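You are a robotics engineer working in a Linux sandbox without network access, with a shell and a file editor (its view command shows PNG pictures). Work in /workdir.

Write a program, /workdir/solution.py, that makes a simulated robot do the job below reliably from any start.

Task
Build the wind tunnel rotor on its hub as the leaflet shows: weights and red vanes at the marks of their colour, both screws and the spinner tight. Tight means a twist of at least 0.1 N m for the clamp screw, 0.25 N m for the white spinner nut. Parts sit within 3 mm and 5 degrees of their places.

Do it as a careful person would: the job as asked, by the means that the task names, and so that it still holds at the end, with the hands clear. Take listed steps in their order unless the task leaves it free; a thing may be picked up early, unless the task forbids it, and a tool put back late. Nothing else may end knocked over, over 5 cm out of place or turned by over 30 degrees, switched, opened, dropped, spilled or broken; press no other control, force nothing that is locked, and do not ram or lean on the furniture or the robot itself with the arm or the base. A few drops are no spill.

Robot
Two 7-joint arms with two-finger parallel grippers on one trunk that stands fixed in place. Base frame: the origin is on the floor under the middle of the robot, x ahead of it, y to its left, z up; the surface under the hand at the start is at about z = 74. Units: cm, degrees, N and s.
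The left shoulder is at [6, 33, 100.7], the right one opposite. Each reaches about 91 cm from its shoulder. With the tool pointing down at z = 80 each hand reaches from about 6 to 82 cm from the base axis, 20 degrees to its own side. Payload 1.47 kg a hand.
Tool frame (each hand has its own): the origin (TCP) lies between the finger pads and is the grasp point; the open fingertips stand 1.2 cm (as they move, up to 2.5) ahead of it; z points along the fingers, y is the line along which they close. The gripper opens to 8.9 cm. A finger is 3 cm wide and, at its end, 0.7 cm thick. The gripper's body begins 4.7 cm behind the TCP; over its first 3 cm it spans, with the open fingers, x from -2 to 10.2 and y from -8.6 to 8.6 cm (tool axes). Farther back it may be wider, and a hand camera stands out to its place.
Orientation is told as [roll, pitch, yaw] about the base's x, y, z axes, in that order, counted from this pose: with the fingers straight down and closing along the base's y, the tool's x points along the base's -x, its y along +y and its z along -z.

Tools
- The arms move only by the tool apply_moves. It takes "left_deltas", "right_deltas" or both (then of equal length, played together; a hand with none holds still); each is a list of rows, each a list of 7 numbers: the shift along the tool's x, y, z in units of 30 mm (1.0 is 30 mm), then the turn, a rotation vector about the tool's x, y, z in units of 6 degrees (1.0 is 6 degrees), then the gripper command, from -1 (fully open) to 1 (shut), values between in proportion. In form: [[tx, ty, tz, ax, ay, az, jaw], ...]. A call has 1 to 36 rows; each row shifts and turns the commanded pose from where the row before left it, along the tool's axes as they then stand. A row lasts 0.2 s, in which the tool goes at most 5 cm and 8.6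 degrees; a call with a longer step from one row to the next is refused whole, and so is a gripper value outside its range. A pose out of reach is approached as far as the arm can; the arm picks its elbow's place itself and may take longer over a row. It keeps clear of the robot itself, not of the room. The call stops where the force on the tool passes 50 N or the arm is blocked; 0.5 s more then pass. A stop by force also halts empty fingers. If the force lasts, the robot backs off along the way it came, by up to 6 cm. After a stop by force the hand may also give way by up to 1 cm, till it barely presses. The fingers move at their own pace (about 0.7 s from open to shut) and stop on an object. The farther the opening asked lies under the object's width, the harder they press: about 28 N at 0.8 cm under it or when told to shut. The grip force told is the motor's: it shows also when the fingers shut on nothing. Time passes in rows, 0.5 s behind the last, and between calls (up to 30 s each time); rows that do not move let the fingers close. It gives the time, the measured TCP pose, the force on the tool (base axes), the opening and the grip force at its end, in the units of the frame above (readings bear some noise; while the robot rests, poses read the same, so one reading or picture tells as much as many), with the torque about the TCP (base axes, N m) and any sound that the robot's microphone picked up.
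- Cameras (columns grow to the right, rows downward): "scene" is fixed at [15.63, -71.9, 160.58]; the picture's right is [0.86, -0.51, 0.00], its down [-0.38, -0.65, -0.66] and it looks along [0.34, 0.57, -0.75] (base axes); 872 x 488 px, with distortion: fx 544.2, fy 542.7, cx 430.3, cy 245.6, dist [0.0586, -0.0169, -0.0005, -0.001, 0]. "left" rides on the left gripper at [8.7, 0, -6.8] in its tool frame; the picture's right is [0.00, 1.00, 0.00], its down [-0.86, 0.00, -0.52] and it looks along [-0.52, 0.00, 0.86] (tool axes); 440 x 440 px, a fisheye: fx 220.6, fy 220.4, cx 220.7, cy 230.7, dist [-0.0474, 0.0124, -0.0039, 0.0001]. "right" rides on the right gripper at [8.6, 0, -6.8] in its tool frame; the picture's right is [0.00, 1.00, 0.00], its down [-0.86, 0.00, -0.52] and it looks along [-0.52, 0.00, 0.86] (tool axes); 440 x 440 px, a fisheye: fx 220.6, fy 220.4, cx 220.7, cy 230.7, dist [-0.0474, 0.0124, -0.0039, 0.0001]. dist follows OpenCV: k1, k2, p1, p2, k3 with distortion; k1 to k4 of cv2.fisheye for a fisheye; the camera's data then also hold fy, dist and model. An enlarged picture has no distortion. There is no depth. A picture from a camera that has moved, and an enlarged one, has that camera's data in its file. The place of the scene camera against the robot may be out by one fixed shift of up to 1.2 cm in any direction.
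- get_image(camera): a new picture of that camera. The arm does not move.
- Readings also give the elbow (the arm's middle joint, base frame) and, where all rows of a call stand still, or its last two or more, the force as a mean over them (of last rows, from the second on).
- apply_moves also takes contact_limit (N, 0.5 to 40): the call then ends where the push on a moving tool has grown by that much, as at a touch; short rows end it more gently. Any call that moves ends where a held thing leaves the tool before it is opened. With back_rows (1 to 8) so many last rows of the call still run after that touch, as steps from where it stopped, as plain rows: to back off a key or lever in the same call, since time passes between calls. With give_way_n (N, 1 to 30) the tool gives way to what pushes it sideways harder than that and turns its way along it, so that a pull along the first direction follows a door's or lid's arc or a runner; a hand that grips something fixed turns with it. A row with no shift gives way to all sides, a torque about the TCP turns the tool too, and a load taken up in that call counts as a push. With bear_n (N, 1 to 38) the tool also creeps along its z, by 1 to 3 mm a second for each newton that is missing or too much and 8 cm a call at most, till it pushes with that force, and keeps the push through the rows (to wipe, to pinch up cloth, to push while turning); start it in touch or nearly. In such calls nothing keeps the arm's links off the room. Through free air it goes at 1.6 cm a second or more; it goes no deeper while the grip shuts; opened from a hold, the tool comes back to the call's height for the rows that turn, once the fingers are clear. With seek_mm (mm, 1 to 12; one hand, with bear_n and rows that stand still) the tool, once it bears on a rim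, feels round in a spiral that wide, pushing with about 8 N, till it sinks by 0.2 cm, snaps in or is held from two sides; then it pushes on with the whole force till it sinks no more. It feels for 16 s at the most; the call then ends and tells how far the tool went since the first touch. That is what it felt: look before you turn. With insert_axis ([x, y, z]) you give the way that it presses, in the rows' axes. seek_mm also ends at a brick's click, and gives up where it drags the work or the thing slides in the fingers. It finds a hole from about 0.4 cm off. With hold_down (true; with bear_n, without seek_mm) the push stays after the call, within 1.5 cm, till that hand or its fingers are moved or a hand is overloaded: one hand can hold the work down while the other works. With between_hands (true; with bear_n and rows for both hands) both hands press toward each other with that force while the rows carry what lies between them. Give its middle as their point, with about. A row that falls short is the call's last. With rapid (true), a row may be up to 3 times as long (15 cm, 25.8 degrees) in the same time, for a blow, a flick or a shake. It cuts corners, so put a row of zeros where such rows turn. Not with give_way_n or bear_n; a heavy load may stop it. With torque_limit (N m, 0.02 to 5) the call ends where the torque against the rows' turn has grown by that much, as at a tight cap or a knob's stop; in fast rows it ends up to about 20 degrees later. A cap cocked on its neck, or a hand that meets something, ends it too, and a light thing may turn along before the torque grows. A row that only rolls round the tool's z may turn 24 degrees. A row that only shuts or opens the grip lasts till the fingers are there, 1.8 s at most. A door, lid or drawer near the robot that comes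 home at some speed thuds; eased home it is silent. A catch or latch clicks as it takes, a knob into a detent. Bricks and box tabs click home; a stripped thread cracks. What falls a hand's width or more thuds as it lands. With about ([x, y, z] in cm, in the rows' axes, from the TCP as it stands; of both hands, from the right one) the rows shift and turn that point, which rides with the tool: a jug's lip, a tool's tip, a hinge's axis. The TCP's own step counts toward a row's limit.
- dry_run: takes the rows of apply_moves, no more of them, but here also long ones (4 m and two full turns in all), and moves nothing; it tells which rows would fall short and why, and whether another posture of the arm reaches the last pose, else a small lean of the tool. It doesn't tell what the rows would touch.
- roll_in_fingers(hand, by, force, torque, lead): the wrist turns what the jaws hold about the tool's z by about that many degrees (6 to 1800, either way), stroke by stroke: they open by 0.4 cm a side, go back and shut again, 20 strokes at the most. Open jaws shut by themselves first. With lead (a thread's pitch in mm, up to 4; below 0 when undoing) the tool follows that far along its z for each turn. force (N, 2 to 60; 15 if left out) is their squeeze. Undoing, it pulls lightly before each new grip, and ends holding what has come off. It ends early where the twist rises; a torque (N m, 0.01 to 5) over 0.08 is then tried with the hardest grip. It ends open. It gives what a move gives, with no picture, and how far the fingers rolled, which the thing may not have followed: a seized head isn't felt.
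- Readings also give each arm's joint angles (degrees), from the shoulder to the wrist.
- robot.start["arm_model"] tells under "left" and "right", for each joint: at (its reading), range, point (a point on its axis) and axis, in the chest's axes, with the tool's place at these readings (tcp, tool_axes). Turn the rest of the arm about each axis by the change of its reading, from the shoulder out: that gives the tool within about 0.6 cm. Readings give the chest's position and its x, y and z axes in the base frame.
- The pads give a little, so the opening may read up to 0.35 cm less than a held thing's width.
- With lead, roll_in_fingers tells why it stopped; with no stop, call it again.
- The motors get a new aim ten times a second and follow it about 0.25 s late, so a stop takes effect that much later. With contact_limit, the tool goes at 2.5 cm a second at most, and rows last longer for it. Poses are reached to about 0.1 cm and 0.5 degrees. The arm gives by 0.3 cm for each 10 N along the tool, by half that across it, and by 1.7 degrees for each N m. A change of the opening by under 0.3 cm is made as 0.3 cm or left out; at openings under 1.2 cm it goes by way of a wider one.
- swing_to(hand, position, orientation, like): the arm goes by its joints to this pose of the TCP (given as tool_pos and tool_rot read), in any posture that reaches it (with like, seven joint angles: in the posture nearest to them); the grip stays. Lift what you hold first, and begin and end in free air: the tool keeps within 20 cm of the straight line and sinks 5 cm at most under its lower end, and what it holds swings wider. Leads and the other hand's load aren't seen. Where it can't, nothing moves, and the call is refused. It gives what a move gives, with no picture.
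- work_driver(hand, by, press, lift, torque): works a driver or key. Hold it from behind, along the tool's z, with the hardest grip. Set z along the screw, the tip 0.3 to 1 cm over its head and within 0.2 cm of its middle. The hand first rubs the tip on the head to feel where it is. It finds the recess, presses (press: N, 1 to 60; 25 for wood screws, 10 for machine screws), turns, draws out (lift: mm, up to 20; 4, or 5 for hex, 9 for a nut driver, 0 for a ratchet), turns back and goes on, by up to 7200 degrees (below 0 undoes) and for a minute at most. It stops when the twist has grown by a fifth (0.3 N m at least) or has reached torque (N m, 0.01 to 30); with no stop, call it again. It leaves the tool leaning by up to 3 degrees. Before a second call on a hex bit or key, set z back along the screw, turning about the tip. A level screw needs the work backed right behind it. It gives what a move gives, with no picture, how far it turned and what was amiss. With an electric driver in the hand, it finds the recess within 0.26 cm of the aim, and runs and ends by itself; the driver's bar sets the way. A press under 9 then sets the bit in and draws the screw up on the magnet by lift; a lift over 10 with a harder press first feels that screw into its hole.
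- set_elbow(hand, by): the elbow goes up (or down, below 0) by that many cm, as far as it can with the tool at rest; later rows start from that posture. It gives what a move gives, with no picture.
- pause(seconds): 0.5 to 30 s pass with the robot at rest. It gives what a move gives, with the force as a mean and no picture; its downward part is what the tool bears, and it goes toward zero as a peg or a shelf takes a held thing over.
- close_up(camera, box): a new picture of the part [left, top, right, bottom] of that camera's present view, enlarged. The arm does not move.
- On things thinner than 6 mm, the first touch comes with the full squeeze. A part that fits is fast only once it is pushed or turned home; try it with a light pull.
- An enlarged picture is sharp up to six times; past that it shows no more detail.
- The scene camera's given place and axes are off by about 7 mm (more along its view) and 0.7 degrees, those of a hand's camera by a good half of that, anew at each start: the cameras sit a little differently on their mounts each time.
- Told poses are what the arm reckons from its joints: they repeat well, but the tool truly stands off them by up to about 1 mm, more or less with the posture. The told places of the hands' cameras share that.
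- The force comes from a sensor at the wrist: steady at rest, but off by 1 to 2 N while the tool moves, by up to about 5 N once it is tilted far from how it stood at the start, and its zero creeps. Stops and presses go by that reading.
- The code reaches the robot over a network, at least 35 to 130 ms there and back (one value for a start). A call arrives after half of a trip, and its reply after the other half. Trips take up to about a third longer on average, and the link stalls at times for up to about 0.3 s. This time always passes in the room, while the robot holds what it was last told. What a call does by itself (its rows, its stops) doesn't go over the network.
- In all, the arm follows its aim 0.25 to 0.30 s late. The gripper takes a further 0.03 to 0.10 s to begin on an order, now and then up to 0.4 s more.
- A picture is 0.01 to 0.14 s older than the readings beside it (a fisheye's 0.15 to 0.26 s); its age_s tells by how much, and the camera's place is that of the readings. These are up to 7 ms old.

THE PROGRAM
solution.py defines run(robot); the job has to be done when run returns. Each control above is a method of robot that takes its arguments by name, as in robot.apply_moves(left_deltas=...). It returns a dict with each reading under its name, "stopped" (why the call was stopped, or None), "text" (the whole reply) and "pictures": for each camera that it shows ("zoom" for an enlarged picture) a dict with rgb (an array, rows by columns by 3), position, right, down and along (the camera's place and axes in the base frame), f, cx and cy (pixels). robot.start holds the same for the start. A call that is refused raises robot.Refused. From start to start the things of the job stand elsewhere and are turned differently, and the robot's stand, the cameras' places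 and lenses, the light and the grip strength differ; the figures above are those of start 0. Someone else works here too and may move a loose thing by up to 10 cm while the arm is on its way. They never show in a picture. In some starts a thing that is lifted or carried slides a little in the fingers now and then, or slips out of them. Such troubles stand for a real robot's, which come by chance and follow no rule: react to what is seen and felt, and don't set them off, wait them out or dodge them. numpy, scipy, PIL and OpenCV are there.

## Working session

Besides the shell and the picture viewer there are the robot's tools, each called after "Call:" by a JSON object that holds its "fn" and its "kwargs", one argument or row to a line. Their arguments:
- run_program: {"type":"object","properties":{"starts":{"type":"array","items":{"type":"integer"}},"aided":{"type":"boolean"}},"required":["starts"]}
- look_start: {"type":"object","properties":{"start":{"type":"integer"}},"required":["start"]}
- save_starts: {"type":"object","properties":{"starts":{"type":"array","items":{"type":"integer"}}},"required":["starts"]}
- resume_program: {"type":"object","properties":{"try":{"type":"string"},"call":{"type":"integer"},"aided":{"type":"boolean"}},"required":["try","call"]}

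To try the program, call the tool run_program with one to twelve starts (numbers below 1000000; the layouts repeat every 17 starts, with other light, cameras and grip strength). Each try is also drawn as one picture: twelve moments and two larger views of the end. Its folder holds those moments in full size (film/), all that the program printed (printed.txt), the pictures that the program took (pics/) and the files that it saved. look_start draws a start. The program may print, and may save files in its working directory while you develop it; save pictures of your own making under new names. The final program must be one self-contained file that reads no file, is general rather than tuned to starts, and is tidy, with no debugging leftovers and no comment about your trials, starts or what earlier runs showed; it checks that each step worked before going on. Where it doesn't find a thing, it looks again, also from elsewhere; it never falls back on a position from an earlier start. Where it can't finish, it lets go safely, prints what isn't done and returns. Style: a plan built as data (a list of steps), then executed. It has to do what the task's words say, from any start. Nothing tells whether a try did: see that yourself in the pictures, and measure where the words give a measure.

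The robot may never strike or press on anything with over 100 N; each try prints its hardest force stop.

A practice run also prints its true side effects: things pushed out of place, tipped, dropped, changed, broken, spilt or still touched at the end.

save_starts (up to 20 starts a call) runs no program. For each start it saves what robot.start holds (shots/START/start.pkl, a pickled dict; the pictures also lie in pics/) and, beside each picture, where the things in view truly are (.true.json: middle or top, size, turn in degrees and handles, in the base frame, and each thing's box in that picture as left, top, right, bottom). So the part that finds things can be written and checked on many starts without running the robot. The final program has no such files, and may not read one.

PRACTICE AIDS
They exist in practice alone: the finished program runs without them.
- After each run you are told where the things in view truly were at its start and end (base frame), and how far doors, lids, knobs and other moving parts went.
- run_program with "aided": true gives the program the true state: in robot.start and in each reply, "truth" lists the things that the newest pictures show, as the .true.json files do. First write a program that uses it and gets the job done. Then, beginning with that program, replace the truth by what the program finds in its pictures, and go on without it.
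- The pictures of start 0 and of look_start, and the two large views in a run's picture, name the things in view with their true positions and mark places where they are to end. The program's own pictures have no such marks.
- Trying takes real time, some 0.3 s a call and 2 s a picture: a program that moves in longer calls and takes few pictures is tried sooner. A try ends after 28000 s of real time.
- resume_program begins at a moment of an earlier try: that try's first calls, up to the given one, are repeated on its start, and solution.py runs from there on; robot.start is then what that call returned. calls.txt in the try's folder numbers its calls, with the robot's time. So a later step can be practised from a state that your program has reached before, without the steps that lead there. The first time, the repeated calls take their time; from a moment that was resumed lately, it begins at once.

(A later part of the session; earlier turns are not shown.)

Call:
{"fn": "run_program", "kwargs": {
  "starts": [1,2,3,5,6,7,8,11,13,14,15,16]
}}

```text
start 1: the program ran to its end; ended at 924 s after 447 calls; force stops 0; side effects: none; picture: runs/024_start1/film.png
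truly, at the start (base frame, cm): brass balance weight middle [33.4, 19.1, 76.0], turned -76.0 degrees; brass balance weight middle [30.1, 8.5, 75.4], turned 18.0 degrees; blue balance weight middle [34.4, 15.0, 76.0], turned -76.0 degrees; blue balance weight middle [38.8, -0.3, 75.4], turned -139.0 degrees; steel dowel pin middle [37.4, 20.1, 76.8], turned -76.0 degrees; steel dowel pin middle [38.5, 16.0, 76.8], turned -76.0 degrees; black rotor vane middle [53.8, -33.7, 75.1], turned -172.0 degrees; black rotor vane middle [70.9, -40.3, 76.6], turned -77.0 degrees; red gauge vane middle [50.4, -45.1, 76.6], turned -77.0 degrees; black rotor vane middle [62.7, -42.2, 76.6], turned -77.0 degrees; black rotor vane middle [77.4, -12.5, 75.1], turned 79.0 degrees; black rotor vane middle [54.5, -44.1, 76.6], turned -77.0 degrees; red gauge vane middle [68.4, -24.8, 75.1], turned 54.0 degrees; black rotor vane middle [48.8, -26.7, 75.2], turned 27.0 degrees; rotor clamp disc middle [56.1, 18.3, 75.0], turned 110.0 degrees; yellow power ring middle [42.9, 36.3, 74.9], turned 131.0 degrees
truly, at the end (base frame, cm): brass balance weight middle [59.4, -17.5, 80.4], turned 95.0 degrees; brass balance weight middle [54.5, -18.6, 80.4], turned 43.0 degrees; blue balance weight middle [53.3, -13.7, 80.4], turned 95.0 degrees; blue balance weight middle [58.3, -12.5, 80.4], turned -114.0 degrees; steel dowel pin middle [52.9, -16.3, 81.4], turned -101.0 degrees; steel dowel pin middle [59.9, -14.7, 81.2], turned -100.0 degrees; black rotor vane middle [53.8, -33.7, 75.1], turned -172.0 degrees; black rotor vane middle [70.9, -40.3, 76.6], turned -77.0 degrees; red gauge vane middle [47.3, -22.0, 80.6], turned -144.0 degrees; black rotor vane middle [62.7, -42.2, 76.6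], turned -77.0 degrees; black rotor vane middle [77.4, -12.5, 75.1], turned 79.0 degrees; black rotor vane middle [54.5, -44.1, 76.6], turned -77.0 degrees; red gauge vane middle [65.4, -9.1, 80.6], turned 36.0 degrees; black rotor vane middle [48.8, -26.7, 75.2], turned 27.0 degrees; rotor clamp disc middle [56.1, 18.3, 75.0], turned 110.0 degrees; yellow power ring middle [42.9, 36.3, 74.9], turned 131.0 degrees
fit dowel pin 2: the top of the dowel pin is 0.7 cm off its height
fit dowel pin 2: the top of the dowel pin is 0.6 cm off its height
fit dowel pin 2: the top of the dowel pin is 0.6 cm off its height
fit dowel pin 2: the top of the dowel pin is 0.5 cm off its height
fit black vane 1: there is no way to get at the black vane
fit black vane 1: there is no way to get at the black vane
fit black vane 1: there is no way to get at the black vane
stop
real 1097 cpu 66

start 2: the program ran to its end; ended at 1124 s after 607 calls; force stops 0; side effects: rig light0 on the floor; picture: runs/024_start2/film.png
truly, at the start (base frame, cm): brass balance weight middle [46.3, 46.2, 75.4], turned -178.0 degrees; brass balance weight middle [35.4, 28.1, 75.4], turned 158.0 degrees; blue balance weight middle [31.8, 39.3, 75.4], turned -44.0 degrees; blue balance weight middle [53.6, 19.0, 75.4], turned 30.0 degrees; steel dowel pin middle [41.2, 47.4, 76.2], turned 42.0 degrees; steel dowel pin middle [42.0, 36.4, 76.8], turned -82.0 degrees; black rotor vane middle [62.0, -20.5, 76.6], turned -81.0 degrees; black rotor vane middle [74.4, -18.6, 76.6], turned -81.0 degrees; red gauge vane middle [53.7, -21.7, 76.6], turned -81.0 degrees; black rotor vane middle [50.8, -7.0, 75.1], turned 142.0 degrees; black rotor vane middle [76.2, -2.1, 75.1], turned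 26.0 degrees; black rotor vane middle [57.8, -21.1, 76.6], turned -81.0 degrees; red gauge vane middle [70.3, -19.2, 76.6], turned -81.0 degrees; black rotor vane middle [49.5, -22.4, 76.6], turned -81.0 degrees; rotor clamp disc middle [66.3, 24.7, 75.0], turned -64.0 degrees; yellow power ring middle [64.5, 45.4, 74.9], turned -71.0 degrees
truly, at the end (base frame, cm): brass balance weight middle [46.3, 46.2, 75.4], turned -178.0 degrees; brass balance weight middle [35.4, 28.1, 75.4], turned 158.0 degrees; blue balance weight middle [93.2, 72.1, 0.7], turned 53.0 degrees; blue balance weight middle [59.0, 9.5, 80.4], turned 132.0 degrees; steel dowel pin middle [41.2, 47.4, 76.2], turned 42.0 degrees; steel dowel pin middle [42.0, 36.4, 76.8], turned -82.0 degrees; black rotor vane middle [62.0, -20.5, 76.6], turned -81.0 degrees; black rotor vane middle [74.4, -18.6, 76.6], turned -81.0 degrees; red gauge vane middle [53.7, -21.7, 76.6], turned -81.0 degrees; black rotor vane middle [50.8, -7.0, 75.1], turned 142.0 degrees; black rotor vane middle [76.2, -2.1, 75.1], turned 26.0 degrees; black rotor vane middle [57.8, -21.1, 76.6], turned -81.0 degrees; red gauge vane middle [70.3, -19.2, 76.6], turned -81.0 degrees; black rotor vane middle [49.5, -22.4, 76.6], turned -81.0 degrees; rotor clamp disc middle [66.3, 24.7, 75.0], turned -64.0 degrees; yellow power ring middle [64.5, 45.4, 74.9], turned -71.0 degrees
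fit blue weight 2: the blue weight slipped out of the right hand
fit blue weight 2: no blue weight is to be seen
fit blue weight 2: no blue weight is to be seen
fit blue weight 2: no blue weight is to be seen
fit blue weight 2: no blue weight is to be seen
fit blue weight 2: no blue weight is to be seen
left ['fit blue weight 2', 'fit brass weight 1']
real 1262 cpu 156

start 3: the program ran to its end; ended at 1811 s after 717 calls; force stops 0; side effects: none; picture: runs/024_start3/film.png
truly, at the start (base frame, cm): brass balance weight middle [27.9, 15.4, 75.4], turned -176.0 degrees; brass balance weight middle [31.5, 1.4, 75.4], turned -83.0 degrees; blue balance weight middle [32.6, 14.8, 76.0], turned -81.0 degrees; blue balance weight middle [36.9, -3.2, 75.4], turned 45.0 degrees; steel dowel pin middle [40.8, 24.7, 76.2], turned -157.0 degrees; steel dowel pin middle [36.8, 15.5, 76.8], turned -81.0 degrees; black rotor vane middle [52.2, -40.5, 76.6], turned -80.0 degrees; black rotor vane middle [65.4, -13.2, 75.1], turned 53.0 degrees; red gauge vane middle [38.5, -20.6, 75.1], turned 50.0 degrees; black rotor vane middle [56.3, -39.8, 76.6], turned -80.0 degrees; black rotor vane middle [68.7, -37.6, 76.6], turned -80.0 degrees; black rotor vane middle [48.0, -41.2, 76.6], turned -80.0 degrees; red gauge vane middle [60.5, -39.0, 76.6], turned -80.0 degrees; black rotor vane middle [38.1, -45.4, 74.8], turned -69.0 degrees; rotor clamp disc middle [54.4, 5.8, 75.0], turned 19.0 degrees; yellow power ring middle [47.6, 35.2, 74.9], turned -4.0 degrees
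truly, at the end (base frame, cm): brass balance weight middle [53.8, -18.0, 80.4], turned -25.0 degrees; brass balance weight middle [48.7, -18.7, 80.4], turned -53.0 degrees; blue balance weight middle [48.1, -13.6, 80.4], turned -105.0 degrees; blue balance weight middle [53.1, -13.0, 80.4], turned 179.0 degrees; steel dowel pin middle [47.4, -16.3, 81.2], turned 53.0 degrees; steel dowel pin middle [54.5, -15.3, 81.2], turned 136.0 degrees; black rotor vane middle [45.3, -6.3, 80.5], turned 120.0 degrees; black rotor vane middle [53.7, -5.1, 80.6], turned 76.0 degrees; red gauge vane middle [60.5, -10.2, 80.5], turned 31.0 degrees; black rotor vane middle [48.2, -26.6, 80.5], turned -104.0 degrees; black rotor vane middle [56.6, -25.4, 80.5], turned -60.0 degrees; black rotor vane middle [40.2, -13.0, 80.6], turned 165.0 degrees; red gauge vane middle [41.4, -21.4, 80.5], turned -150.0 degrees; black rotor vane middle [61.7, -18.6, 80.5], turned -15.0 degrees; rotor clamp disc middle [50.9, -15.8, 83.0], turned 99.0 degrees; yellow power ring middle [51.0, -15.9, 85.0], turned -168.0 degrees
fit screw 1: the fingers closed to 0.0 cm, which is not the screw's width
left []
real 2013 cpu 92

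start 5: the program ran to its end; ended at 1117 s after 522 calls; force stops 0; side effects: none; picture: runs/024_start5/film.png
truly, at the start (base frame, cm): brass balance weight middle [43.3, 22.0, 75.4], turned -14.0 degrees; brass balance weight middle [52.8, 15.1, 76.0], turned -60.0 degrees; blue balance weight middle [50.7, 18.7, 76.0], turned -60.0 degrees; blue balance weight middle [48.2, -1.3, 75.4], turned -54.0 degrees; steel dowel pin middle [52.2, 24.5, 76.8], turned -60.0 degrees; steel dowel pin middle [54.3, 20.9, 76.8], turned -60.0 degrees; black rotor vane middle [58.6, -39.7, 76.6], turned -90.0 degrees; black rotor vane middle [71.2, -39.5, 76.6], turned -90.0 degrees; red gauge vane middle [50.2, -39.7, 76.6], turned -90.0 degrees; black rotor vane middle [62.8, -39.6, 76.6], turned -90.0 degrees; black rotor vane middle [79.1, -37.4, 74.9], turned 87.0 degrees; black rotor vane middle [54.4, -39.7, 76.6], turned -90.0 degrees; red gauge vane middle [71.9, -27.6, 75.1], turned -163.0 degrees; black rotor vane middle [44.9, -44.5, 75.2], turned -91.0 degrees; rotor clamp disc middle [72.5, 5.5, 75.0], turned 77.0 degrees; yellow power ring middle [75.5, 21.6, 74.9], turned 35.0 degrees
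truly, at the end (base frame, cm): brass balance weight middle [63.0, -15.4, 80.4], turned -145.0 degrees; brass balance weight middle [57.9, -15.4, 80.4], turned 37.0 degrees; blue balance weight middle [57.9, -10.3, 80.4], turned -82.0 degrees; blue balance weight middle [63.0, -10.2, 80.4], turned 169.0 degrees; steel dowel pin middle [56.9, -12.9, 81.2], turned 8.0 degrees; steel dowel pin middle [64.1, -12.8, 81.2], turned -21.0 degrees; black rotor vane middle [56.2, -2.6, 80.6], turned 113.0 degrees; black rotor vane middle [56.3, -23.1, 80.6], turned -112.0 degrees; red gauge vane middle [50.2, -17.2, 80.6], turned -157.0 degrees; black rotor vane middle [64.6, -2.6, 80.6], turned 68.0 degrees; black rotor vane middle [79.1, -37.4, 74.9], turned 87.0 degrees; black rotor vane middle [50.2, -8.7, 80.6], turned 157.0 degrees; red gauge vane middle [70.7, -8.5, 80.6], turned 23.0 degrees; black rotor vane middle [44.9, -44.6, 75.2], turned -91.0 degrees; rotor clamp disc middle [72.5, 5.5, 75.0], turned 77.0 degrees; yellow power ring middle [75.5, 21.6, 74.9], turned 35.0 degrees
fit black vane 5: there is no way to get at the black vane
fit black vane 5: there is no way to get at the black vane
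fit black vane 5: there is no way to get at the black vane
fit black vane 5: there is no way to get at the black vane
fit black vane 5: there is no way to get at the black vane
fit black vane 5: there is no way to get at the black vane
left ['fit black vane 5', 'fit black vane 6']
real 1294 cpu 80

start 6: the program ran to its end; ended at 2258 s after 879 calls; force stops 0; side effects: none; picture: runs/024_start6/film.png
truly, at the start (base frame, cm): brass balance weight middle [46.0, 22.0, 75.4], turned -128.0 degrees; brass balance weight middle [53.8, 20.3, 76.0], turned -109.0 degrees; blue balance weight middle [45.0, 9.0, 75.4], turned 21.0 degrees; blue balance weight middle [43.7, 18.0, 75.4], turned -29.0 degrees; steel dowel pin middle [47.5, 17.0, 76.2], turned -40.0 degrees; steel dowel pin middle [59.1, 23.0, 76.8], turned -109.0 degrees; black rotor vane middle [56.3, -38.8, 76.6], turned -90.0 degrees; black rotor vane middle [68.9, -38.7, 76.6], turned -90.0 degrees; red gauge vane middle [47.9, -38.8, 76.6], turned -90.0 degrees; black rotor vane middle [61.6, -27.4, 75.1], turned -144.0 degrees; black rotor vane middle [82.5, -34.8, 75.1], turned -72.0 degrees; black rotor vane middle [52.1, -38.8, 76.6], turned -90.0 degrees; red gauge vane middle [64.7, -38.7, 76.6], turned -90.0 degrees; black rotor vane middle [48.0, -26.6, 75.1], turned -6.0 degrees; rotor clamp disc middle [73.4, 12.5, 75.0], turned -89.0 degrees; yellow power ring middle [74.1, 32.7, 74.9], turned 126.0 degrees
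truly, at the end (base frame, cm): brass balance weight middle [57.7, -13.1, 80.4], turned 30.0 degrees; brass balance weight middle [62.8, -13.2, 80.4], turned -13.0 degrees; blue balance weight middle [62.9, -8.2, 80.4], turned 129.0 degrees; blue balance weight middle [57.8, -8.0, 80.4], turned -40.0 degrees; steel dowel pin middle [63.9, -10.8, 81.2], turned -178.0 degrees; steel dowel pin middle [56.7, -10.5, 81.2], turned -114.0 degrees; black rotor vane middle [55.7, -20.7, 80.5], turned -114.0 degrees; black rotor vane middle [64.2, -21.0, 80.5], turned -69.0 degrees; red gauge vane middle [49.9, -14.5, 80.6], turned -159.0 degrees; black rotor vane middle [64.8, -0.5, 80.5], turned 66.0 degrees; black rotor vane middle [70.4, -15.2, 80.6], turned -24.0 degrees; black rotor vane middle [50.2, -6.1, 80.5], turned 156.0 degrees; red gauge vane middle [70.7, -6.7, 80.6], turned 21.0 degrees; black rotor vane middle [56.4, -0.3, 80.5], turned 111.0 degrees; rotor clamp disc middle [60.3, -10.6, 83.0], turned -93.0 degrees; yellow power ring middle [60.3, -10.7, 85.0], turned 90.0 degrees
fit brass weight 1: the brass weight slipped out of the left hand
fit dowel pin 1: the dowel pin slipped out of the right hand
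fit dowel pin 1: the dowel pin slipped out of the right hand
fit dowel pin 1: the fingers met something on their way to the dowel pin
fit clamp disc 1: the clamp disc is not where it was
left []
real 2367 cpu 117

start 7: the program ran to its end; ended at 2518 s after 1027 calls; force stops 0; side effects: none; picture: runs/024_start7/film.png
truly, at the start (base frame, cm): brass balance weight middle [33.0, 17.3, 75.4], turned -167.0 degrees; brass balance weight middle [29.8, 20.3, 75.4], turned 83.0 degrees; blue balance weight middle [33.8, 25.7, 75.4], turned -77.0 degrees; blue balance weight middle [32.3, 5.7, 75.4], turned -16.0 degrees; steel dowel pin middle [33.7, 22.3, 76.2], turned -159.0 degrees; steel dowel pin middle [44.7, 27.8, 76.8], turned -72.0 degrees; black rotor vane middle [58.6, -33.8, 76.6], turned -85.0 degrees; black rotor vane middle [71.5, -11.9, 75.1], turned -11.0 degrees; red gauge vane middle [38.4, -23.7, 75.1], turned 160.0 degrees; black rotor vane middle [62.8, -33.5, 76.6], turned -85.0 degrees; black rotor vane middle [80.2, -37.2, 75.1], turned -87.0 degrees; black rotor vane middle [54.4, -34.2, 76.6], turned -85.0 degrees; red gauge vane middle [67.0, -33.1, 76.6], turned -85.0 degrees; black rotor vane middle [44.6, -39.6, 75.2], turned -79.0 degrees; rotor clamp disc middle [61.1, 12.9, 75.0], turned -170.0 degrees; yellow power ring middle [65.3, 27.4, 74.9], turned -9.0 degrees
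truly, at the end (base frame, cm): brass balance weight middle [46.9, -9.2, 80.4], turned -75.0 degrees; brass balance weight middle [52.0, -8.5, 80.4], turned -80.0 degrees; blue balance weight middle [46.2, -4.1, 80.4], turned -29.0 degrees; blue balance weight middle [51.3, -3.4, 80.4], turned 118.0 degrees; steel dowel pin middle [52.6, -5.8, 81.2], turned 52.0 degrees; steel dowel pin middle [45.5, -6.9, 81.2], turned 1.0 degrees; black rotor vane middle [38.3, -3.7, 80.5], turned 167.0 degrees; black rotor vane middle [51.8, 4.5, 80.5], turned 76.0 degrees; red gauge vane middle [58.6, -0.6, 80.5], turned 31.0 degrees; black rotor vane middle [46.4, -17.1, 80.6], turned -104.0 degrees; black rotor vane middle [59.8, -9.0, 80.5], turned -14.0 degrees; black rotor vane middle [43.4, 3.2, 80.5], turned 121.0 degrees; red gauge vane middle [39.6, -12.0, 80.5], turned -149.0 degrees; black rotor vane middle [54.8, -15.8, 80.5], turned -59.0 degrees; rotor clamp disc middle [49.1, -6.3, 83.0], turned -81.0 degrees; yellow power ring middle [49.1, -6.4, 85.0], turned 71.0 degrees
fit brass weight 2: the brass weight slipped out of the right hand
fit black vane 1: the clamp disc is not where it was
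fit black vane 6: the right arm met something on its way
left []
real 2596 cpu 144

start 8: the program ran to its end; ended at 1831 s after 734 calls; force stops 0; side effects: none; picture: runs/024_start8/film.png
truly, at the start (base frame, cm): brass balance weight middle [44.1, 11.2, 75.4], turned -48.0 degrees; brass balance weight middle [55.9, -2.2, 76.0], turned -76.0 degrees; blue balance weight middle [38.5, -4.0, 75.4], turned 50.0 degrees; blue balance weight middle [40.9, -24.4, 75.4], turned 118.0 degrees; steel dowel pin middle [58.0, 6.9, 76.8], turned -76.0 degrees; steel dowel pin middle [59.0, 2.9, 76.8], turned -76.0 degrees; black rotor vane middle [43.9, -55.1, 76.6], turned -107.0 degrees; black rotor vane middle [56.0, -58.7, 76.6], turned -107.0 degrees; red gauge vane middle [35.2, -37.9, 75.1], turned 122.0 degrees; black rotor vane middle [47.9, -56.3, 76.6], turned -107.0 degrees; black rotor vane middle [60.4, -62.0, 76.3], turned 78.0 degrees; black rotor vane middle [39.9, -53.9, 76.6], turned -107.0 degrees; red gauge vane middle [53.2, -41.8, 75.1], turned 140.0 degrees; black rotor vane middle [31.8, -51.5, 76.6], turned -107.0 degrees; rotor clamp disc middle [82.4, 19.4, 75.0], turned -152.0 degrees; yellow power ring middle [59.4, -15.7, 74.9], turned 85.0 degrees
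truly, at the end (base frame, cm): brass balance weight middle [54.5, -30.2, 80.4], turned -83.0 degrees; brass balance weight middle [49.5, -29.0, 80.4], turned 25.0 degrees; blue balance weight middle [50.6, -24.1, 80.4], turned -87.0 degrees; blue balance weight middle [55.6, -25.2, 80.4], turned -7.0 degrees; steel dowel pin middle [49.0, -26.3, 81.2], turned 144.0 degrees; steel dowel pin middle [56.0, -27.9, 81.2], turned -110.0 degrees; black rotor vane middle [43.5, -20.7, 80.5], turned 145.0 degrees; black rotor vane middle [54.4, -38.1, 80.5], turned -80.0 degrees; red gauge vane middle [41.6, -28.9, 80.5], turned -170.0 degrees; black rotor vane middle [59.0, -18.1, 80.5], turned 54.0 degrees; black rotor vane middle [61.5, -33.5, 80.5], turned -35.0 degrees; black rotor vane middle [50.7, -16.2, 80.5], turned 100.0 degrees; red gauge vane middle [63.5, -25.3, 80.5], turned 9.0 degrees; black rotor vane middle [46.1, -36.2, 80.5], turned -125.0 degrees; rotor clamp disc middle [52.5, -27.1, 83.0], turned -103.0 degrees; yellow power ring middle [52.6, -27.2, 85.0], turned -110.0 degrees
left []
real 2007 cpu 87

start 11: the program ran to its end; ended at 2020 s after 799 calls; force stops 0; side effects: none; picture: runs/024_start11/film.png
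truly, at the start (base frame, cm): brass balance weight middle [30.1, 22.7, 75.4], turned 53.0 degrees; brass balance weight middle [35.1, 22.8, 76.0], turned -96.0 degrees; blue balance weight middle [35.5, 26.9, 76.0], turned -96.0 degrees; blue balance weight middle [35.4, 12.1, 75.4], turned -84.0 degrees; steel dowel pin middle [48.6, 43.1, 76.2], turned -174.0 degrees; steel dowel pin middle [39.7, 26.5, 76.8], turned -96.0 degrees; black rotor vane middle [39.8, -33.0, 76.6], turned -98.0 degrees; black rotor vane middle [52.3, -34.7, 76.6], turned -98.0 degrees; red gauge vane middle [31.5, -31.9, 76.6], turned -98.0 degrees; black rotor vane middle [44.0, -33.6, 76.6], turned -98.0 degrees; black rotor vane middle [67.7, -18.9, 75.1], turned 51.0 degrees; black rotor vane middle [35.7, -32.5, 76.6], turned -98.0 degrees; red gauge vane middle [49.2, -21.7, 75.1], turned -155.0 degrees; black rotor vane middle [27.3, -31.3, 76.6], turned -98.0 degrees; rotor clamp disc middle [71.8, 31.5, 75.0], turned -176.0 degrees; yellow power ring middle [51.8, 13.8, 74.9], turned -39.0 degrees
truly, at the end (base frame, cm): brass balance weight middle [49.2, -8.7, 80.4], turned -148.0 degrees; brass balance weight middle [44.2, -8.2, 80.4], turned -15.0 degrees; blue balance weight middle [44.7, -3.1, 80.4], turned -118.0 degrees; blue balance weight middle [49.7, -3.7, 80.4], turned 14.0 degrees; steel dowel pin middle [43.3, -5.6, 81.2], turned -94.0 degrees; steel dowel pin middle [50.5, -6.3, 81.2], turned -146.0 degrees; black rotor vane middle [43.7, 4.7, 80.5], turned 106.0 degrees; black rotor vane middle [50.1, -16.5, 80.5], turned -73.0 degrees; red gauge vane middle [36.3, -9.1, 80.5], turned -164.0 degrees; black rotor vane middle [41.7, -15.7, 80.5], turned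 -118.0 degrees; black rotor vane middle [52.1, 3.9, 80.5], turned 62.0 degrees; black rotor vane middle [37.1, -0.7, 80.5], turned 152.0 degrees; red gauge vane middle [57.5, -2.7, 80.6], turned 17.0 degrees; black rotor vane middle [56.7, -11.2, 80.5], turned -29.0 degrees; rotor clamp disc middle [46.9, -6.0, 83.0], turned -96.0 degrees; yellow power ring middle [47.0, -6.0, 85.0], turned -68.0 degrees
fit brass weight 2: the brass weight slipped out of the right hand
fit black vane 1: the right arm met something on its way
start the spinner on its thread: the spinner slipped out of the left hand
tighten the spinner: the spinner is not tight; its top is -0.3 cm off its height
left []
real 2301 cpu 98

start 13: the program ran to its end; ended at 14162 s after 8288 calls; force stops 0; side effects: rig tools power was pushed out of place; picture: runs/024_start13/film.png
truly, at the start (base frame, cm): brass balance weight middle [40.1, 37.3, 75.4], turned -8.0 degrees; brass balance weight middle [39.0, 15.9, 76.0], turned -79.0 degrees; blue balance weight middle [33.0, 22.2, 75.4], turned 111.0 degrees; blue balance weight middle [34.6, 4.8, 75.4], turned -165.0 degrees; steel dowel pin middle [31.8, 28.0, 76.2], turned 165.0 degrees; steel dowel pin middle [42.3, 20.8, 76.8], turned -79.0 degrees; black rotor vane middle [59.2, -35.8, 76.6], turned -80.0 degrees; black rotor vane middle [71.6, -33.5, 76.6], turned -80.0 degrees; red gauge vane middle [50.9, -37.3, 76.6], turned -80.0 degrees; black rotor vane middle [63.3, -35.0, 76.6], turned -80.0 degrees; black rotor vane middle [89.7, -30.2, 75.1], turned 16.0 degrees; black rotor vane middle [55.0, -36.5, 76.6], turned -80.0 degrees; red gauge vane middle [75.0, -17.9, 75.1], turned -72.0 degrees;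 black rotor vane middle [49.6, -24.1, 75.1], turned -32.0 degrees; rotor clamp disc middle [63.2, 14.1, 75.0], turned 77.0 degrees; yellow power ring middle [51.7, 31.8, 74.9], turned -10.0 degrees
truly, at the end (base frame, cm): brass balance weight middle [59.4, -11.0, 80.4], turned -156.0 degrees; brass balance weight middle [54.4, -12.0, 80.4], turned 33.0 degrees; blue balance weight middle [53.5, -7.0, 80.4], turned 93.0 degrees; blue balance weight middle [58.5, -6.1, 80.4], turned -142.0 degrees; steel dowel pin middle [52.9, -9.6, 81.2], turned 123.0 degrees; steel dowel pin middle [60.0, -8.4, 81.2], turned 138.0 degrees; black rotor vane middle [50.4, 0.3, 80.6], turned 123.0 degrees; black rotor vane middle [62.5, -18.4, 80.6], turned -57.0 degrees; red gauge vane middle [47.1, -15.0, 80.6], turned -147.0 degrees; black rotor vane middle [54.1, -19.9, 80.6], turned -102.0 degrees; black rotor vane middle [67.3, -11.3, 80.6], turned -12.0 degrees; black rotor vane middle [45.6, -6.7, 80.6], turned 168.0 degrees; red gauge vane middle [65.7, -3.0, 80.6], turned 33.0 degrees; black rotor vane middle [58.8, 1.8, 80.6], turned 78.0 degrees; rotor clamp disc middle [56.4, -9.0, 83.0], turned -79.0 degrees; yellow power ring middle [51.7, 31.8, 74.9], turned -10.0 degrees
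tighten screw 1: no driver is to be seen
tighten screw 1: no driver is to be seen
tighten screw 1: no driver is to be seen
tighten screw 1: no driver is to be seen
tighten screw 1: no driver is to be seen
tighten screw 1: no driver is to be seen
left ['tighten screw 1', 'tighten screw 2']
real 11770 cpu 1149

start 14: the program ran to its end; ended at 1542 s after 682 calls; force stops 0; side effects: none; picture: runs/024_start14/film.png
truly, at the start (base frame, cm): brass balance weight middle [41.5, 24.3, 75.4], turned 15.0 degrees; brass balance weight middle [39.0, 1.0, 75.4], turned 40.0 degrees; blue balance weight middle [40.1, 19.8, 75.4], turned 17.0 degrees; blue balance weight middle [40.2, -3.6, 75.4], turned -86.0 degrees; steel dowel pin middle [48.3, 21.2, 76.2], turned 144.0 degrees; steel dowel pin middle [46.6, 14.0, 76.8], turned -105.0 degrees; black rotor vane middle [37.2, -45.7, 76.6], turned -107.0 degrees; black rotor vane middle [64.5, -29.7, 75.1], turned 93.0 degrees; red gauge vane middle [29.1, -43.2, 76.6], turned -107.0 degrees; black rotor vane middle [41.2, -46.9, 76.6], turned -107.0 degrees; black rotor vane middle [71.1, -50.7, 75.1], turned -58.0 degrees; black rotor vane middle [33.1, -44.4, 76.6], turned -107.0 degrees; red gauge vane middle [45.2, -48.1, 76.6], turned -107.0 degrees; black rotor vane middle [40.5, -28.3, 75.1], turned -27.0 degrees; rotor clamp disc middle [66.7, 19.6, 75.0], turned -69.0 degrees; yellow power ring middle [60.8, 1.1, 74.9], turned -80.0 degrees
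truly, at the end (base frame, cm): brass balance weight middle [50.4, -22.2, 80.4], turned -142.0 degrees; brass balance weight middle [45.5, -21.0, 80.4], turned 35.0 degrees; blue balance weight middle [46.8, -16.0, 80.4], turned -27.0 degrees; blue balance weight middle [51.7, -17.4, 80.4], turned -82.0 degrees; steel dowel pin middle [45.1, -18.3, 81.2], turned 132.0 degrees; steel dowel pin middle [52.1, -20.1, 81.3], turned 98.0 degrees; black rotor vane middle [41.9, -28.1, 80.6], turned -127.0 degrees; black rotor vane middle [47.1, -8.2, 80.6], turned 98.0 degrees; red gauge vane middle [37.6, -20.7, 80.6], turned -172.0 degrees; black rotor vane middle [50.1, -30.2, 80.6], turned -82.0 degrees; black rotor vane middle [57.5, -25.9, 80.6], turned -37.0 degrees; black rotor vane middle [39.8, -12.4, 80.6], turned 143.0 degrees; red gauge vane middle [59.6, -17.7, 80.6], turned 8.0 degrees; black rotor vane middle [55.3, -10.3, 80.6], turned 53.0 degrees; rotor clamp disc middle [48.6, -19.2, 83.0], turned -106.0 degrees; yellow power ring middle [60.8, 1.1, 74.9], turned -80.0 degrees
fit screw 1: there is no way to get at the screw
fit screw 1: there is no way to get at the screw
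fit screw 1: there is no way to get at the screw
fit screw 1: there is no way to get at the screw
fit screw 1: there is no way to get at the screw
fit screw 1: there is no way to get at the screw
left ['fit screw 1', 'fit screw 2']
real 1624 cpu 98

start 15: the program ran to its end; ended at 1787 s after 749 calls; force stops 0; side effects: none; picture: runs/024_start15/film.png
truly, at the start (base frame, cm): brass balance weight middle [39.4, 29.5, 75.4], turned 163.0 degrees; brass balance weight middle [45.0, 3.8, 75.4], turned 99.0 degrees; blue balance weight middle [40.6, 18.7, 76.0], turned -74.0 degrees; blue balance weight middle [42.9, 10.6, 76.0], turned -74.0 degrees; steel dowel pin middle [40.7, 33.2, 76.2], turned -12.0 degrees; steel dowel pin middle [44.6, 19.8, 76.8], turned -74.0 degrees; black rotor vane middle [49.1, -24.0, 75.1], turned 99.0 degrees; black rotor vane middle [70.0, -36.3, 76.6], turned -81.0 degrees; red gauge vane middle [49.3, -39.7, 76.6], turned -81.0 degrees; black rotor vane middle [71.2, -14.6, 75.1], turned 21.0 degrees; black rotor vane middle [76.8, -25.3, 75.1], turned 98.0 degrees; black rotor vane middle [53.4, -39.0, 76.6], turned -81.0 degrees; red gauge vane middle [65.9, -37.0, 76.6], turned -81.0 degrees; black rotor vane middle [45.2, -40.4, 76.6], turned -81.0 degrees; rotor clamp disc middle [59.6, 16.9, 75.0], turned 89.0 degrees; yellow power ring middle [49.5, 32.2, 74.9], turned -68.0 degrees
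truly, at the end (base frame, cm): brass balance weight middle [59.9, -10.2, 80.4], turned -160.0 degrees; brass balance weight middle [54.8, -10.9, 80.4], turned 113.0 degrees; blue balance weight middle [54.2, -5.8, 80.4], turned 165.0 degrees; blue balance weight middle [59.3, -5.2, 80.4], turned 44.0 degrees; steel dowel pin middle [53.5, -8.4, 81.2], turned -60.0 degrees; steel dowel pin middle [60.6, -7.6, 81.3], turned 158.0 degrees; black rotor vane middle [51.6, 1.7, 80.5], turned 119.0 degrees; black rotor vane middle [62.5, -17.7, 80.6], turned -61.0 degrees; red gauge vane middle [47.3, -13.4, 80.6], turned -151.0 degrees; black rotor vane middle [60.0, 2.7, 80.5], turned 74.0 degrees; black rotor vane middle [46.3, -5.1, 80.5], turned 165.0 degrees; black rotor vane middle [54.1, -18.7, 80.5], turned -105.0 degrees; red gauge vane middle [66.7, -2.6, 80.5], turned 30.0 degrees; black rotor vane middle [67.7, -11.0, 80.5], turned -16.0 degrees; rotor clamp disc middle [57.0, -8.0, 83.0], turned 96.0 degrees; yellow power ring middle [57.0, -8.0, 85.0], turned -101.0 degrees
fit black vane 3: the black vane slipped out of the right hand
left []
real 1991 cpu 80

start 16: the program ran to its end; ended at 1942 s after 747 calls; force stops 0; side effects: none; picture: runs/024_start16/film.png
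truly, at the start (base frame, cm): brass balance weight middle [29.9, 32.9, 75.4], turned 117.0 degrees; brass balance weight middle [30.9, 22.5, 75.4], turned 152.0 degrees; blue balance weight middle [29.9, 27.3, 75.4], turned -134.0 degrees; blue balance weight middle [37.4, 8.4, 75.4], turned -46.0 degrees; steel dowel pin middle [40.5, 31.6, 76.8], turned -90.0 degrees; steel dowel pin middle [40.5, 27.4, 76.8], turned -90.0 degrees; black rotor vane middle [50.0, -30.1, 76.6], turned -84.0 degrees; black rotor vane middle [69.7, -31.2, 75.2], turned 2.0 degrees; red gauge vane middle [41.7, -31.1, 76.6], turned -84.0 degrees; black rotor vane middle [54.2, -29.7, 76.6], turned -84.0 degrees; black rotor vane middle [67.9, -12.3, 75.1], turned 16.0 degrees; black rotor vane middle [39.8, -12.9, 75.1], turned 164.0 degrees; red gauge vane middle [58.4, -29.2, 76.6], turned -84.0 degrees; black rotor vane middle [42.2, -19.1, 75.1], turned -16.0 degrees; rotor clamp disc middle [57.8, 19.7, 75.0], turned 139.0 degrees; yellow power ring middle [41.9, 48.1, 74.9], turned -148.0 degrees
truly, at the end (base frame, cm): brass balance weight middle [53.3, -4.3, 80.4], turned 86.0 degrees; blue balance weight middle [48.0, 0.5, 80.4], turned 89.0 degrees; blue balance weight middle [53.1, 0.8, 80.4], turned -34.0 degrees; steel dowel pin middle [47.1, -2.2, 81.2], turned -20.0 degrees; steel dowel pin middle [54.2, -1.7, 81.2], turned 116.0 degrees; black rotor vane middle [47.0, -12.4, 80.5], turned -109.0 degrees; black rotor vane middle [61.1, -5.6, 80.5], turned -19.0 degrees; red gauge vane middle [40.7, -6.8, 80.6], turned -154.0 degrees; black rotor vane middle [55.4, -12.0, 80.5], turned -65.0 degrees; black rotor vane middle [40.2, 1.7, 80.5], turned 161.0 degrees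; black rotor vane middle [54.3, 8.6, 80.5], turned 71.0 degrees; red gauge vane middle [60.6, 2.9, 80.6], turned 26.0 degrees; black rotor vane middle [45.8, 8.1, 80.5], turned 116.0 degrees; rotor clamp disc middle [50.6, -2.0, 83.0], turned 93.0 degrees; yellow power ring middle [50.6, -1.9, 85.0], turned 147.0 degrees; green radio ring middle [50.6, -1.9, 86.5], turned 169.0 degrees
left []
real 2158 cpu 95
```

```bash
cd /workdir; python3 an.py 024 | cut -c1-150
```

```text
== 024_start1 last: fit black vane 1 | seeks 5 links (28.6, 'leaflet', '420') elbow (110, '183')
  277/p58 insert dowel pin 1.29 [-0.5 -0.6 0.6] [0.07 0.02]
  299/p58 pressed 0.71
  300/p58 TROUBLE fit dowel pin 2 the top of the dowel pin is 0.7 cm off its height
  313/p58 pressed 0.65
  314/p58 TROUBLE fit dowel pin 2 the top of the dowel pin is 0.6 cm off its height
  327/p58 pressed 0.56
  328/p58 TROUBLE fit dowel pin 2 the top of the dowel pin is 0.6 cm off its height
  341/p58 pressed 0.52
  342/p58 TROUBLE fit dowel pin 2 the top of the dowel pin is 0.5 cm off its height
  355/p58 pressed 0.12
  427/p74 TROUBLE fit black vane 1 there is no way to get at the black vane
  438/p77 TROUBLE fit black vane 1 there is no way to get at the black vane
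== 024_start2 last: fit blue weight 2 | seeks 1 links (22.5, 'driver', '36') elbow (106, '161')
  165/p45 TROUBLE fit blue weight 2 the blue weight slipped out of the right hand
  #166 heard: thud, thud, thud, thud
  177/p48 examined blue weight [31.9 39.04 75.4 ]
  269/p77 TROUBLE fit blue weight 2 no blue weight is to be seen
  353/p103 TROUBLE fit blue weight 2 no blue weight is to be seen
  437/p129 TROUBLE fit blue weight 2 no blue weight is to be seen
  521/p155 TROUBLE fit blue weight 2 no blue weight is to be seen
  605/p181 TROUBLE fit blue weight 2 no blue weight is to be seen
== 024_start3 last: tighten the spinner | seeks 6 links (9.8, 'driver', '697') elbow (112, '277')
  553/p118 TROUBLE fit screw 1 the fingers closed to 0.0 cm, which is not the screw's width
  631/p138 load2 [-0.11 0.01 0.07] 0.00 0.73 1
== 024_start5 last: fit black vane 5 | seeks 7 links (11.7, 'driver', '452') elbow (104, '334')
  149/p43 height blue weight 0.05
  164/p46 height blue weight 0.06
  216/p55 height brass weight 0.15
  229/p55 pressed 0.17
  253/p58 insert dowel pin 1.51 [ 0. -0.2 -0.4] [0.1 0.1]
  255/p58 insert dowel pin 1.43 [ 0.3 -0.6 -0.7] [-0.05 0.13]
  266/p58 insert dowel pin 1.32 [ 0.9 1.1 -1.5] [-0.18 0.01]
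  294/p58 pressed 0.17
  361/p69 height red vane 0.12
  379/p72 height red vane 0.07
  396/p75 height black vane 0.14
  410/p75 pressed 0.16
  448/p81 height black vane 0.09
  466/p84 height black vane 0.09
  476/p87 TROUBLE fit black vane 5 there is no way to get at the black vane
  485/p90 TROUBLE fit black vane 5 there is no way to get at the black vane
  494/p93 TROUBLE fit black vane 5 there is no way to get at the black vane
  503/p96 TROUBLE fit black vane 5 there is no way to get at the black vane
  512/p99 TROUBLE fit black vane 5 there is no way to get at the black vane
  521/p102 TROUBLE fit black vane 5 there is no way to get at the black vane
== 024_start6 last: tighten the spinner | seeks 3 links (6.8, 'driver', '640') elbow (107, '145')
  #194 heard: thud 
  194/p51 TROUBLE fit brass weight 1 the brass weight slipped out of the left hand
  205/p54 examined brass weight [55.86 -1.01 75.42]
  359/p96 TROUBLE fit dowel pin 1 the dowel pin slipped out of the right hand
  #379 heard: thud 
  379/p101 TROUBLE fit dowel pin 1 the dowel pin slipped out of the right hand
  390/p104 examined dowel pin [57.25 0.28 76.22] [-5.21 1.11 -1.62] 90.00 0.36
  393/p105 TROUBLE fit dowel pin 1 the fingers met something on their way to the dowel pin
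  660/p156 load2 [-0.08 0.06 0.2 ] 0.41 0.85 1
  684/p161 sight clamp disc [-0.05 0.43] 0.23 0.09
  686/p162 sight clamp disc [ 0.55 -0.09] 0.08 0.06
  686/p162 TROUBLE fit clamp disc 1 the clamp disc is not where it was
  783/p188 load2 [-0.02 0.01 0.16] 0.45 0.63 1
  799/p191 load2 [-0.04 -0.14 0.14] 0.30 0.68 1
  812/p193 load2 [ 0.06 -0.12 0.27] 0.82 0.75 0
== 024_start7 last: tighten the spinner | seeks 8 links (-0.8, 'driver', '586') elbow (108, '394')
  #199 heard: thud 
  199/p51 TROUBLE fit brass weight 2 the brass weight slipped out of the right hand
  209/p54 examined brass weight [29.85 20.21 75.4 ]
  305/p69 insert dowel pin 1.32 [ 0.5 -0.8 0.4] [0.05 0.08]
  367/p78 load2 [ 0.03 -0.04 0.29] 2.51 0.73 1
  415/p89 sight clamp disc [0.09 0.4 ] 1.65 0.05
  417/p90 sight clamp disc [-0.1 0.32] 1.99 0.04
  417/p90 TROUBLE fit black vane 1 the clamp disc is not where it was
  566/p120 load2 [-0.03 -0.04 0.07] 2.50 0.92 0
  #587 stopped in row 2 (right hand): the arm was blocked (forearm on something outside); the commanded pose is now t
  588/p123 TROUBLE fit black vane 6 the right arm met something on its way
  613/p129 load2 [0.32 0.05 0.23] 2.87 0.79 1
  707/p151 examined driver [ 58.97 -47.32 85.55] [ 1.84 -16.22 -9.45] 90.00 0.14
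  816/p185 examined driver [ 59. -47.35 85.55] [ 1.89 -16.07 -9.45] 90.00 0.13
  946/p225 load2 [ 0.01 0.03 -0.09] 1.14 0.62 1
== 024_start8 last: tighten the spinner | seeks 3 links (0.5, 'driver', '504') elbow (106, '694')
  503/p105 sight black vane [ 0.04 -0.03] 0.93 0.46
  505/p106 sight black vane [-0.03 0.36] 0.47 0.29
  507/p107 sight black vane [ 0.01 -0.03] 0.09 0.45
  509/p108 sight black vane [ 0.04 -0.01] 0.24 0.33
  516/p110 handover [0.32 0.53 0.55] [ 2.64 -0.36 2.22] 0.43
  635/p136 sight driver [0.05 0.06] 1.86 0.42
  637/p137 sight driver [0.01 0.11] 2.52 0.46
== 024_start11 last: tighten the spinner | seeks 8 links (9.8, 'driver', '538') elbow (106, '769')
  193/p49 height brass weight -0.20
  #201 heard: thud 
  201/p51 TROUBLE fit brass weight 2 the brass weight slipped out of the right hand
  212/p54 examined brass weight [42.73 2.19 75.42]
  258/p65 height brass weight -0.21
  353/p78 sight red vane [-0.08 0.17] 1.58 0.49
  391/p85 load2 [-0.01 0.16 0.13] 0.78 0.64 1
  429/p93 no clear way -2.21
  #430 stopped in row 19 (left hand): the arm was blocked (arm near the other arm); the commanded pose is now the mea
  431/p93 TROUBLE fit black vane 1 the right arm met something on its way
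  433/p93 no clear way -1.53
  470/p101 height black vane 0.09
  539/p112 sight black vane [-0.03 -0.01] 0.12 0.46
  543/p113 no clear way -1.80
  546/p114 no clear way -2.00
  547/p114 load2 [0. 0.1 0.07] 0.51 0.74 1
  638/p130 insert screw -0.18 [-0.4 0.5 0.2] [0.01 0.22]
  652/p135 sight driver [-0.07 -0.05] 2.22 0.44
  663/p138 load2 [-0.19 0.07 0.16] 0.47 0.75 1
  749/p153 TROUBLE start the spinner on its thread the spinner slipped out of the left hand
  refused swing_to it found no way there; nothing moved
  773/p160 load2 [-0.11 0.03 0.06] 1.98 0.80 1
  788/p160 TROUBLE tighten the spinner the spinner is not tight; its top is -0.3 cm off its height
== 024_start13 last: tighten screw 1 | seeks 3 links (0.3, 'driver', '498') elbow (101, '498')
  #287  right hand out of reach, approached as far as the arm can: row 26 (row 26: the arm is stretched; short by 1.0
  301/p66 sight red vane [0.18 0.21] 1.39 0.40
  608/p124 examined driver [ 71.28 -47.56 85.55] [ 2.63 -8.86 -9.45] 90.00 0.06
  717/p158 examined driver [ 73.97 -47.72 85.55] [ 0.13 -0.03 0. ] 0.00 0.16
  825/p192 examined driver [ 74.01 -47.74 85.55] [ 0.1 -0.02 0. ] 0.00 0.17
  933/p226 examined driver [ 73.98 -47.73 85.55] [ 0.14 -0.01 0. ] 0.00 0.16
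  1041/p260 examined driver [ 73.96 -47.74 85.55] [0.11 0.01 0. ] 0.00 0.14
  1149/p294 examined driver [ 74.01 -47.74 85.55] [ 0.08 -0.03 0. ] 0.00 0.15
  1257/p328 examined driver [ 73.98 -47.75 85.55] [ 0.11 -0.01 0. ] 0.00 0.16
  1365/p362 examined driver [ 73.98 -47.75 85.55] [ 0.13 -0.02 0. ] 0.00 0.16
  1473/p396 examined driver [ 74.01 -47.74 85.55] [ 0.11 -0.01 0. ] 0.00 0.16
  1581/p430 examined driver [ 73.97 -47.72 85.55] [ 0.12 -0.01 0. ] 0.00 0.15
  1689/p464 examined driver [ 73.99 -47.73 85.55] [ 0.11 -0.01 0. ] 0.00 0.17
  1797/p498 examined driver [ 73.99 -47.72 85.55] [ 0.13 -0.01 0. ] 0.00 0.17
  1806/p501 TROUBLE tighten screw 1 no driver is to be seen
  1905/p532 examined driver [ 73.99 -47.73 85.55] [ 0.11 -0. 0. ] 0.00 0.17
  2013/p566 examined driver [ 73.99 -47.74 85.55] [ 0.13 -0.01 0. ] 0.00 0.17
  2121/p600 examined driver [ 74. -47.76 85.55] [ 0.12 -0.01 0. ] 0.00 0.17
  2229/p634 examined driver [ 73.97 -47.74 85.55] [0.17 0.01 0. ] 0.00 0.18
  2337/p668 examined driver [ 73.99 -47.71 85.55] [ 0.13 -0.02 0. ] 0.00 0.17
  2445/p702 examined driver [ 74. -47.75 85.55] [0.08 0.01 0. ] 0.00 0.14
  2553/p736 examined driver [ 73.98 -47.75 85.55] [ 0.15 -0. 0. ] 0.00 0.16
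  2661/p770 examined driver [ 74. -47.74 85.55] [ 0.13 -0. 0. ] 0.00 0.16
  2769/p804 examined driver [ 74. -47.75 85.55] [ 0.11 -0.03 0. ] 0.00 0.17
  2877/p838 examined driver [ 73.97 -47.72 85.55] [ 0.14 -0. 0. ] 0.00 0.16
  2985/p872 examined driver [ 73.98 -47.72 85.55] [ 0.12 -0.02 0. ] 0.00 0.15
  3093/p906 examined driver [ 74. -47.75 85.55] [0.12 0. 0. ] 0.00 0.16
  3102/p909 TROUBLE tighten screw 1 no driver is to be seen
  3201/p940 examined driver [ 73.97 -47.74 85.55] [0.15 0.01 0. ] 0.00 0.18
  3309/p974 examined driver [ 73.97 -47.74 85.55] [0.13 0. 0. ] 0.00 0.16
  3417/p1008 examined driver [ 74.01 -47.74 85.55] [ 0.12 -0.01 0. ] 0.00 0.17
  3525/p1042 examined driver [ 73.98 -47.72 85.55] [ 0.14 -0.02 0. ] 0.00 0.17
  3633/p1076 examined driver [ 73.97 -47.74 85.55] [0.1 0. 0. ] 0.00 0.14
  3741/p1110 examined driver [ 74. -47.76 85.55] [ 0.12 -0.03 0. ] 0.00 0.17
  3849/p1144 examined driver [ 73.98 -47.73 85.55] [ 0.15 -0.02 0. ] 0.00 0.18
  3957/p1178 examined driver [ 73.98 -47.73 85.55] [ 0.13 -0.02 0. ] 0.00 0.15
  4065/p1212 examined driver [ 74.01 -47.77 85.55] [ 0.1 -0.03 0. ] 0.00 0.16
  4173/p1246 examined driver [ 73.99 -47.74 85.55] [ 0.13 -0.01 0. ] 0.00 0.17
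  4281/p1280 examined driver [ 73.97 -47.75 85.55] [0.14 0.01 0. ] 0.00 0.17
  4389/p1314 examined driver [ 74. -47.76 85.55] [0.11 0. 0. ] 0.00 0.16
  4398/p1317 TROUBLE tighten screw 1 no driver is to be seen
  4497/p1348 examined driver [ 74. -47.73 85.55] [0.14 0. 0. ] 0.00 0.16
  4605/p1382 examined driver [ 73.96 -47.73 85.55] [ 0.18 -0.01 0. ] 0.00 0.16
  4713/p1416 examined driver [ 73.99 -47.73 85.55] [0.13 0. 0. ] 0.00 0.15
  4821/p1450 examined driver [ 74. -47.74 85.55] [0.13 0. 0. ] 0.00 0.17
  4929/p1484 examined driver [ 73.99 -47.73 85.55] [ 0.13 -0.02 0. ] 0.00 0.17
  5037/p1518 examined driver [ 74. -47.74 85.55] [ 0.12 -0.02 0. ] 0.00 0.17
  5145/p1552 examined driver [ 73.98 -47.73 85.55] [0.15 0. 0. ] 0.00 0.17
  5253/p1586 examined driver [ 73.99 -47.75 85.55] [ 0.13 -0.01 0. ] 0.00 0.17
  5361/p1620 examined driver [ 74. -47.75 85.55] [ 0.12 -0.03 0. ] 0.00 0.17
  5469/p1654 examined driver [ 73.98 -47.72 85.55] [ 0.14 -0.02 0. ] 0.00 0.17
  5577/p1688 examined driver [ 73.97 -47.75 85.55] [ 0.13 -0.01 0. ] 0.00 0.17
  5685/p1722 examined driver [ 74.02 -47.74 85.55] [ 0.11 -0.02 0. ] 0.00 0.16
  5694/p1725 TROUBLE tighten screw 1 no driver is to be seen
  5793/p1756 examined driver [ 73.99 -47.73 85.55] [ 0.13 -0.01 0. ] 0.00 0.17
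  5902/p1790 examined driver [ 73.98 -47.73 85.55] [ 0.13 -0. 0. ] 0.00 0.18
  6010/p1824 examined driver [ 74. -47.75 85.55] [0.13 0. 0. ] 0.00 0.16
  6118/p1858 examined driver [ 73.99 -47.74 85.55] [ 0.15 -0.01 0. ] 0.00 0.17
  6226/p1892 examined driver [ 73.99 -47.75 85.55] [0.15 0.01 0. ] 0.00 0.18
  6334/p1926 examined driver [ 74.03 -47.74 85.55] [ 0.1 -0.02 0. ] 0.00 0.17
  6442/p1960 examined driver [ 73.96 -47.71 85.55] [ 0.15 -0.01 0. ] 0.00 0.16
  6550/p1994 examined driver [ 73.98 -47.74 85.55] [ 0.14 -0. 0. ] 0.00 0.16
  6658/p2028 examined driver [ 74. -47.75 85.55] [ 0.11 -0.02 0. ] 0.00 0.16
  6766/p2062 examined driver [ 74. -47.74 85.55] [ 0.12 -0. 0. ] 0.00 0.17
  6874/p2096 examined driver [ 73.98 -47.73 85.55] [ 0.13 -0.02 0. ] 0.00 0.17
  6982/p2130 examined driver [ 74.01 -47.75 85.55] [ 0.11 -0.02 0. ] 0.00 0.16
  6991/p2133 TROUBLE tighten screw 1 no driver is to be seen
  7090/p2164 examined driver [ 73.98 -47.73 85.55] [ 0.14 -0.01 0. ] 0.00 0.16
  7198/p2198 examined driver [ 73.98 -47.74 85.55] [ 0.13 -0.01 0. ] 0.00 0.16
  7306/p2232 examined driver [ 74.01 -47.75 85.55] [ 0.11 -0. 0. ] 0.00 0.17
  7414/p2266 examined driver [ 73.96 -47.75 85.55] [0.14 0. 0. ] 0.00 0.15
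  7522/p2300 examined driver [ 73.98 -47.73 85.55] [ 0.16 -0.02 0. ] 0.00 0.17
  7630/p2334 examined driver [ 74.01 -47.75 85.55] [0.13 0.02 0. ] 0.00 0.15
  7738/p2368 examined driver [ 73.98 -47.73 85.55] [ 0.13 -0.03 0. ] 0.00 0.16
  7846/p2402 examined driver [ 73.99 -47.73 85.55] [ 0.13 -0.01 0. ] 0.00 0.16
  7954/p2436 examined driver [ 74.02 -47.73 85.55] [ 0.1 -0.03 0. ] 0.00 0.16
  8062/p2470 examined driver [ 73.98 -47.74 85.55] [ 0.11 -0.02 0. ] 0.00 0.16
  8170/p2504 examined driver [ 73.98 -47.75 85.55] [ 0.14 -0.01 0. ] 0.00 0.18
  8278/p2538 examined driver [ 74.01 -47.74 85.55] [ 0.11 -0.01 0. ] 0.00 0.16
  8287/p2541 TROUBLE tighten screw 1 no driver is to be seen
== 024_start14 last: fit screw 1 | seeks 2 links (11.7, 'driver', '573') elbow (108, '408')
  332/p84 examined dowel pin [48.32 21.22 76.2 ] [-0.02 -0.04 -0.08] 0.98 0.44
  482/p115 handover [-0.08 -0.17 0.15] [-0.65 0.73 -2.49] 0.49
  636/p144 TROUBLE fit screw 1 there is no way to get at the screw
  645/p147 TROUBLE fit screw 1 there is no way to get at the screw
  654/p150 TROUBLE fit screw 1 there is no way to get at the screw
  663/p153 TROUBLE fit screw 1 there is no way to get at the screw
  672/p156 TROUBLE fit screw 1 there is no way to get at the screw
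  681/p159 TROUBLE fit screw 1 there is no way to get at the screw
== 024_start15 last: tighten the spinner | seeks 5 links (9.7, 'driver', '724') elbow (106, '198')
  192/p49 height brass weight -0.21
  246/p55 insert dowel pin 1.17 [-0.5 -0.4 -0.1] [0.03 0.04]
  256/p55 insert dowel pin 1.20 [-0.5 -0.6 0.1] [-0.05 0.09]
  266/p55 insert dowel pin 1.04 [-0.1 0.3 0.6] [-0.17 0.05]
  447/p85 TROUBLE fit black vane 3 the black vane slipped out of the right hand
  487/p96 load2 [-0.01 -0.02 0.15] 0.47 0.68 1
  519/p102 load2 [ 0.05 -0.05 0.36] 7.51 0.84 0
  548/p106 load2 [ 0.1 -0.05 0.57] 0.75 0.58 1
  644/p127 load2 [-0.02 -0. 0.35] 0.10 0.58 1
== 024_start16 last: tighten the spinner | seeks 8 links (7.6, 'driver', '513') elbow (106, '214')
  510/p104 examined black vane [ 69.88 -31.18 74.88] [ 0.11 -0.11 0.24] 20.34 0.43
  514/p106 sight black vane [-0.13 0.02] 0.07 0.44
  522/p108 load2 [-0.2 -0.02 -0.13] 2.20 0.36 1
```

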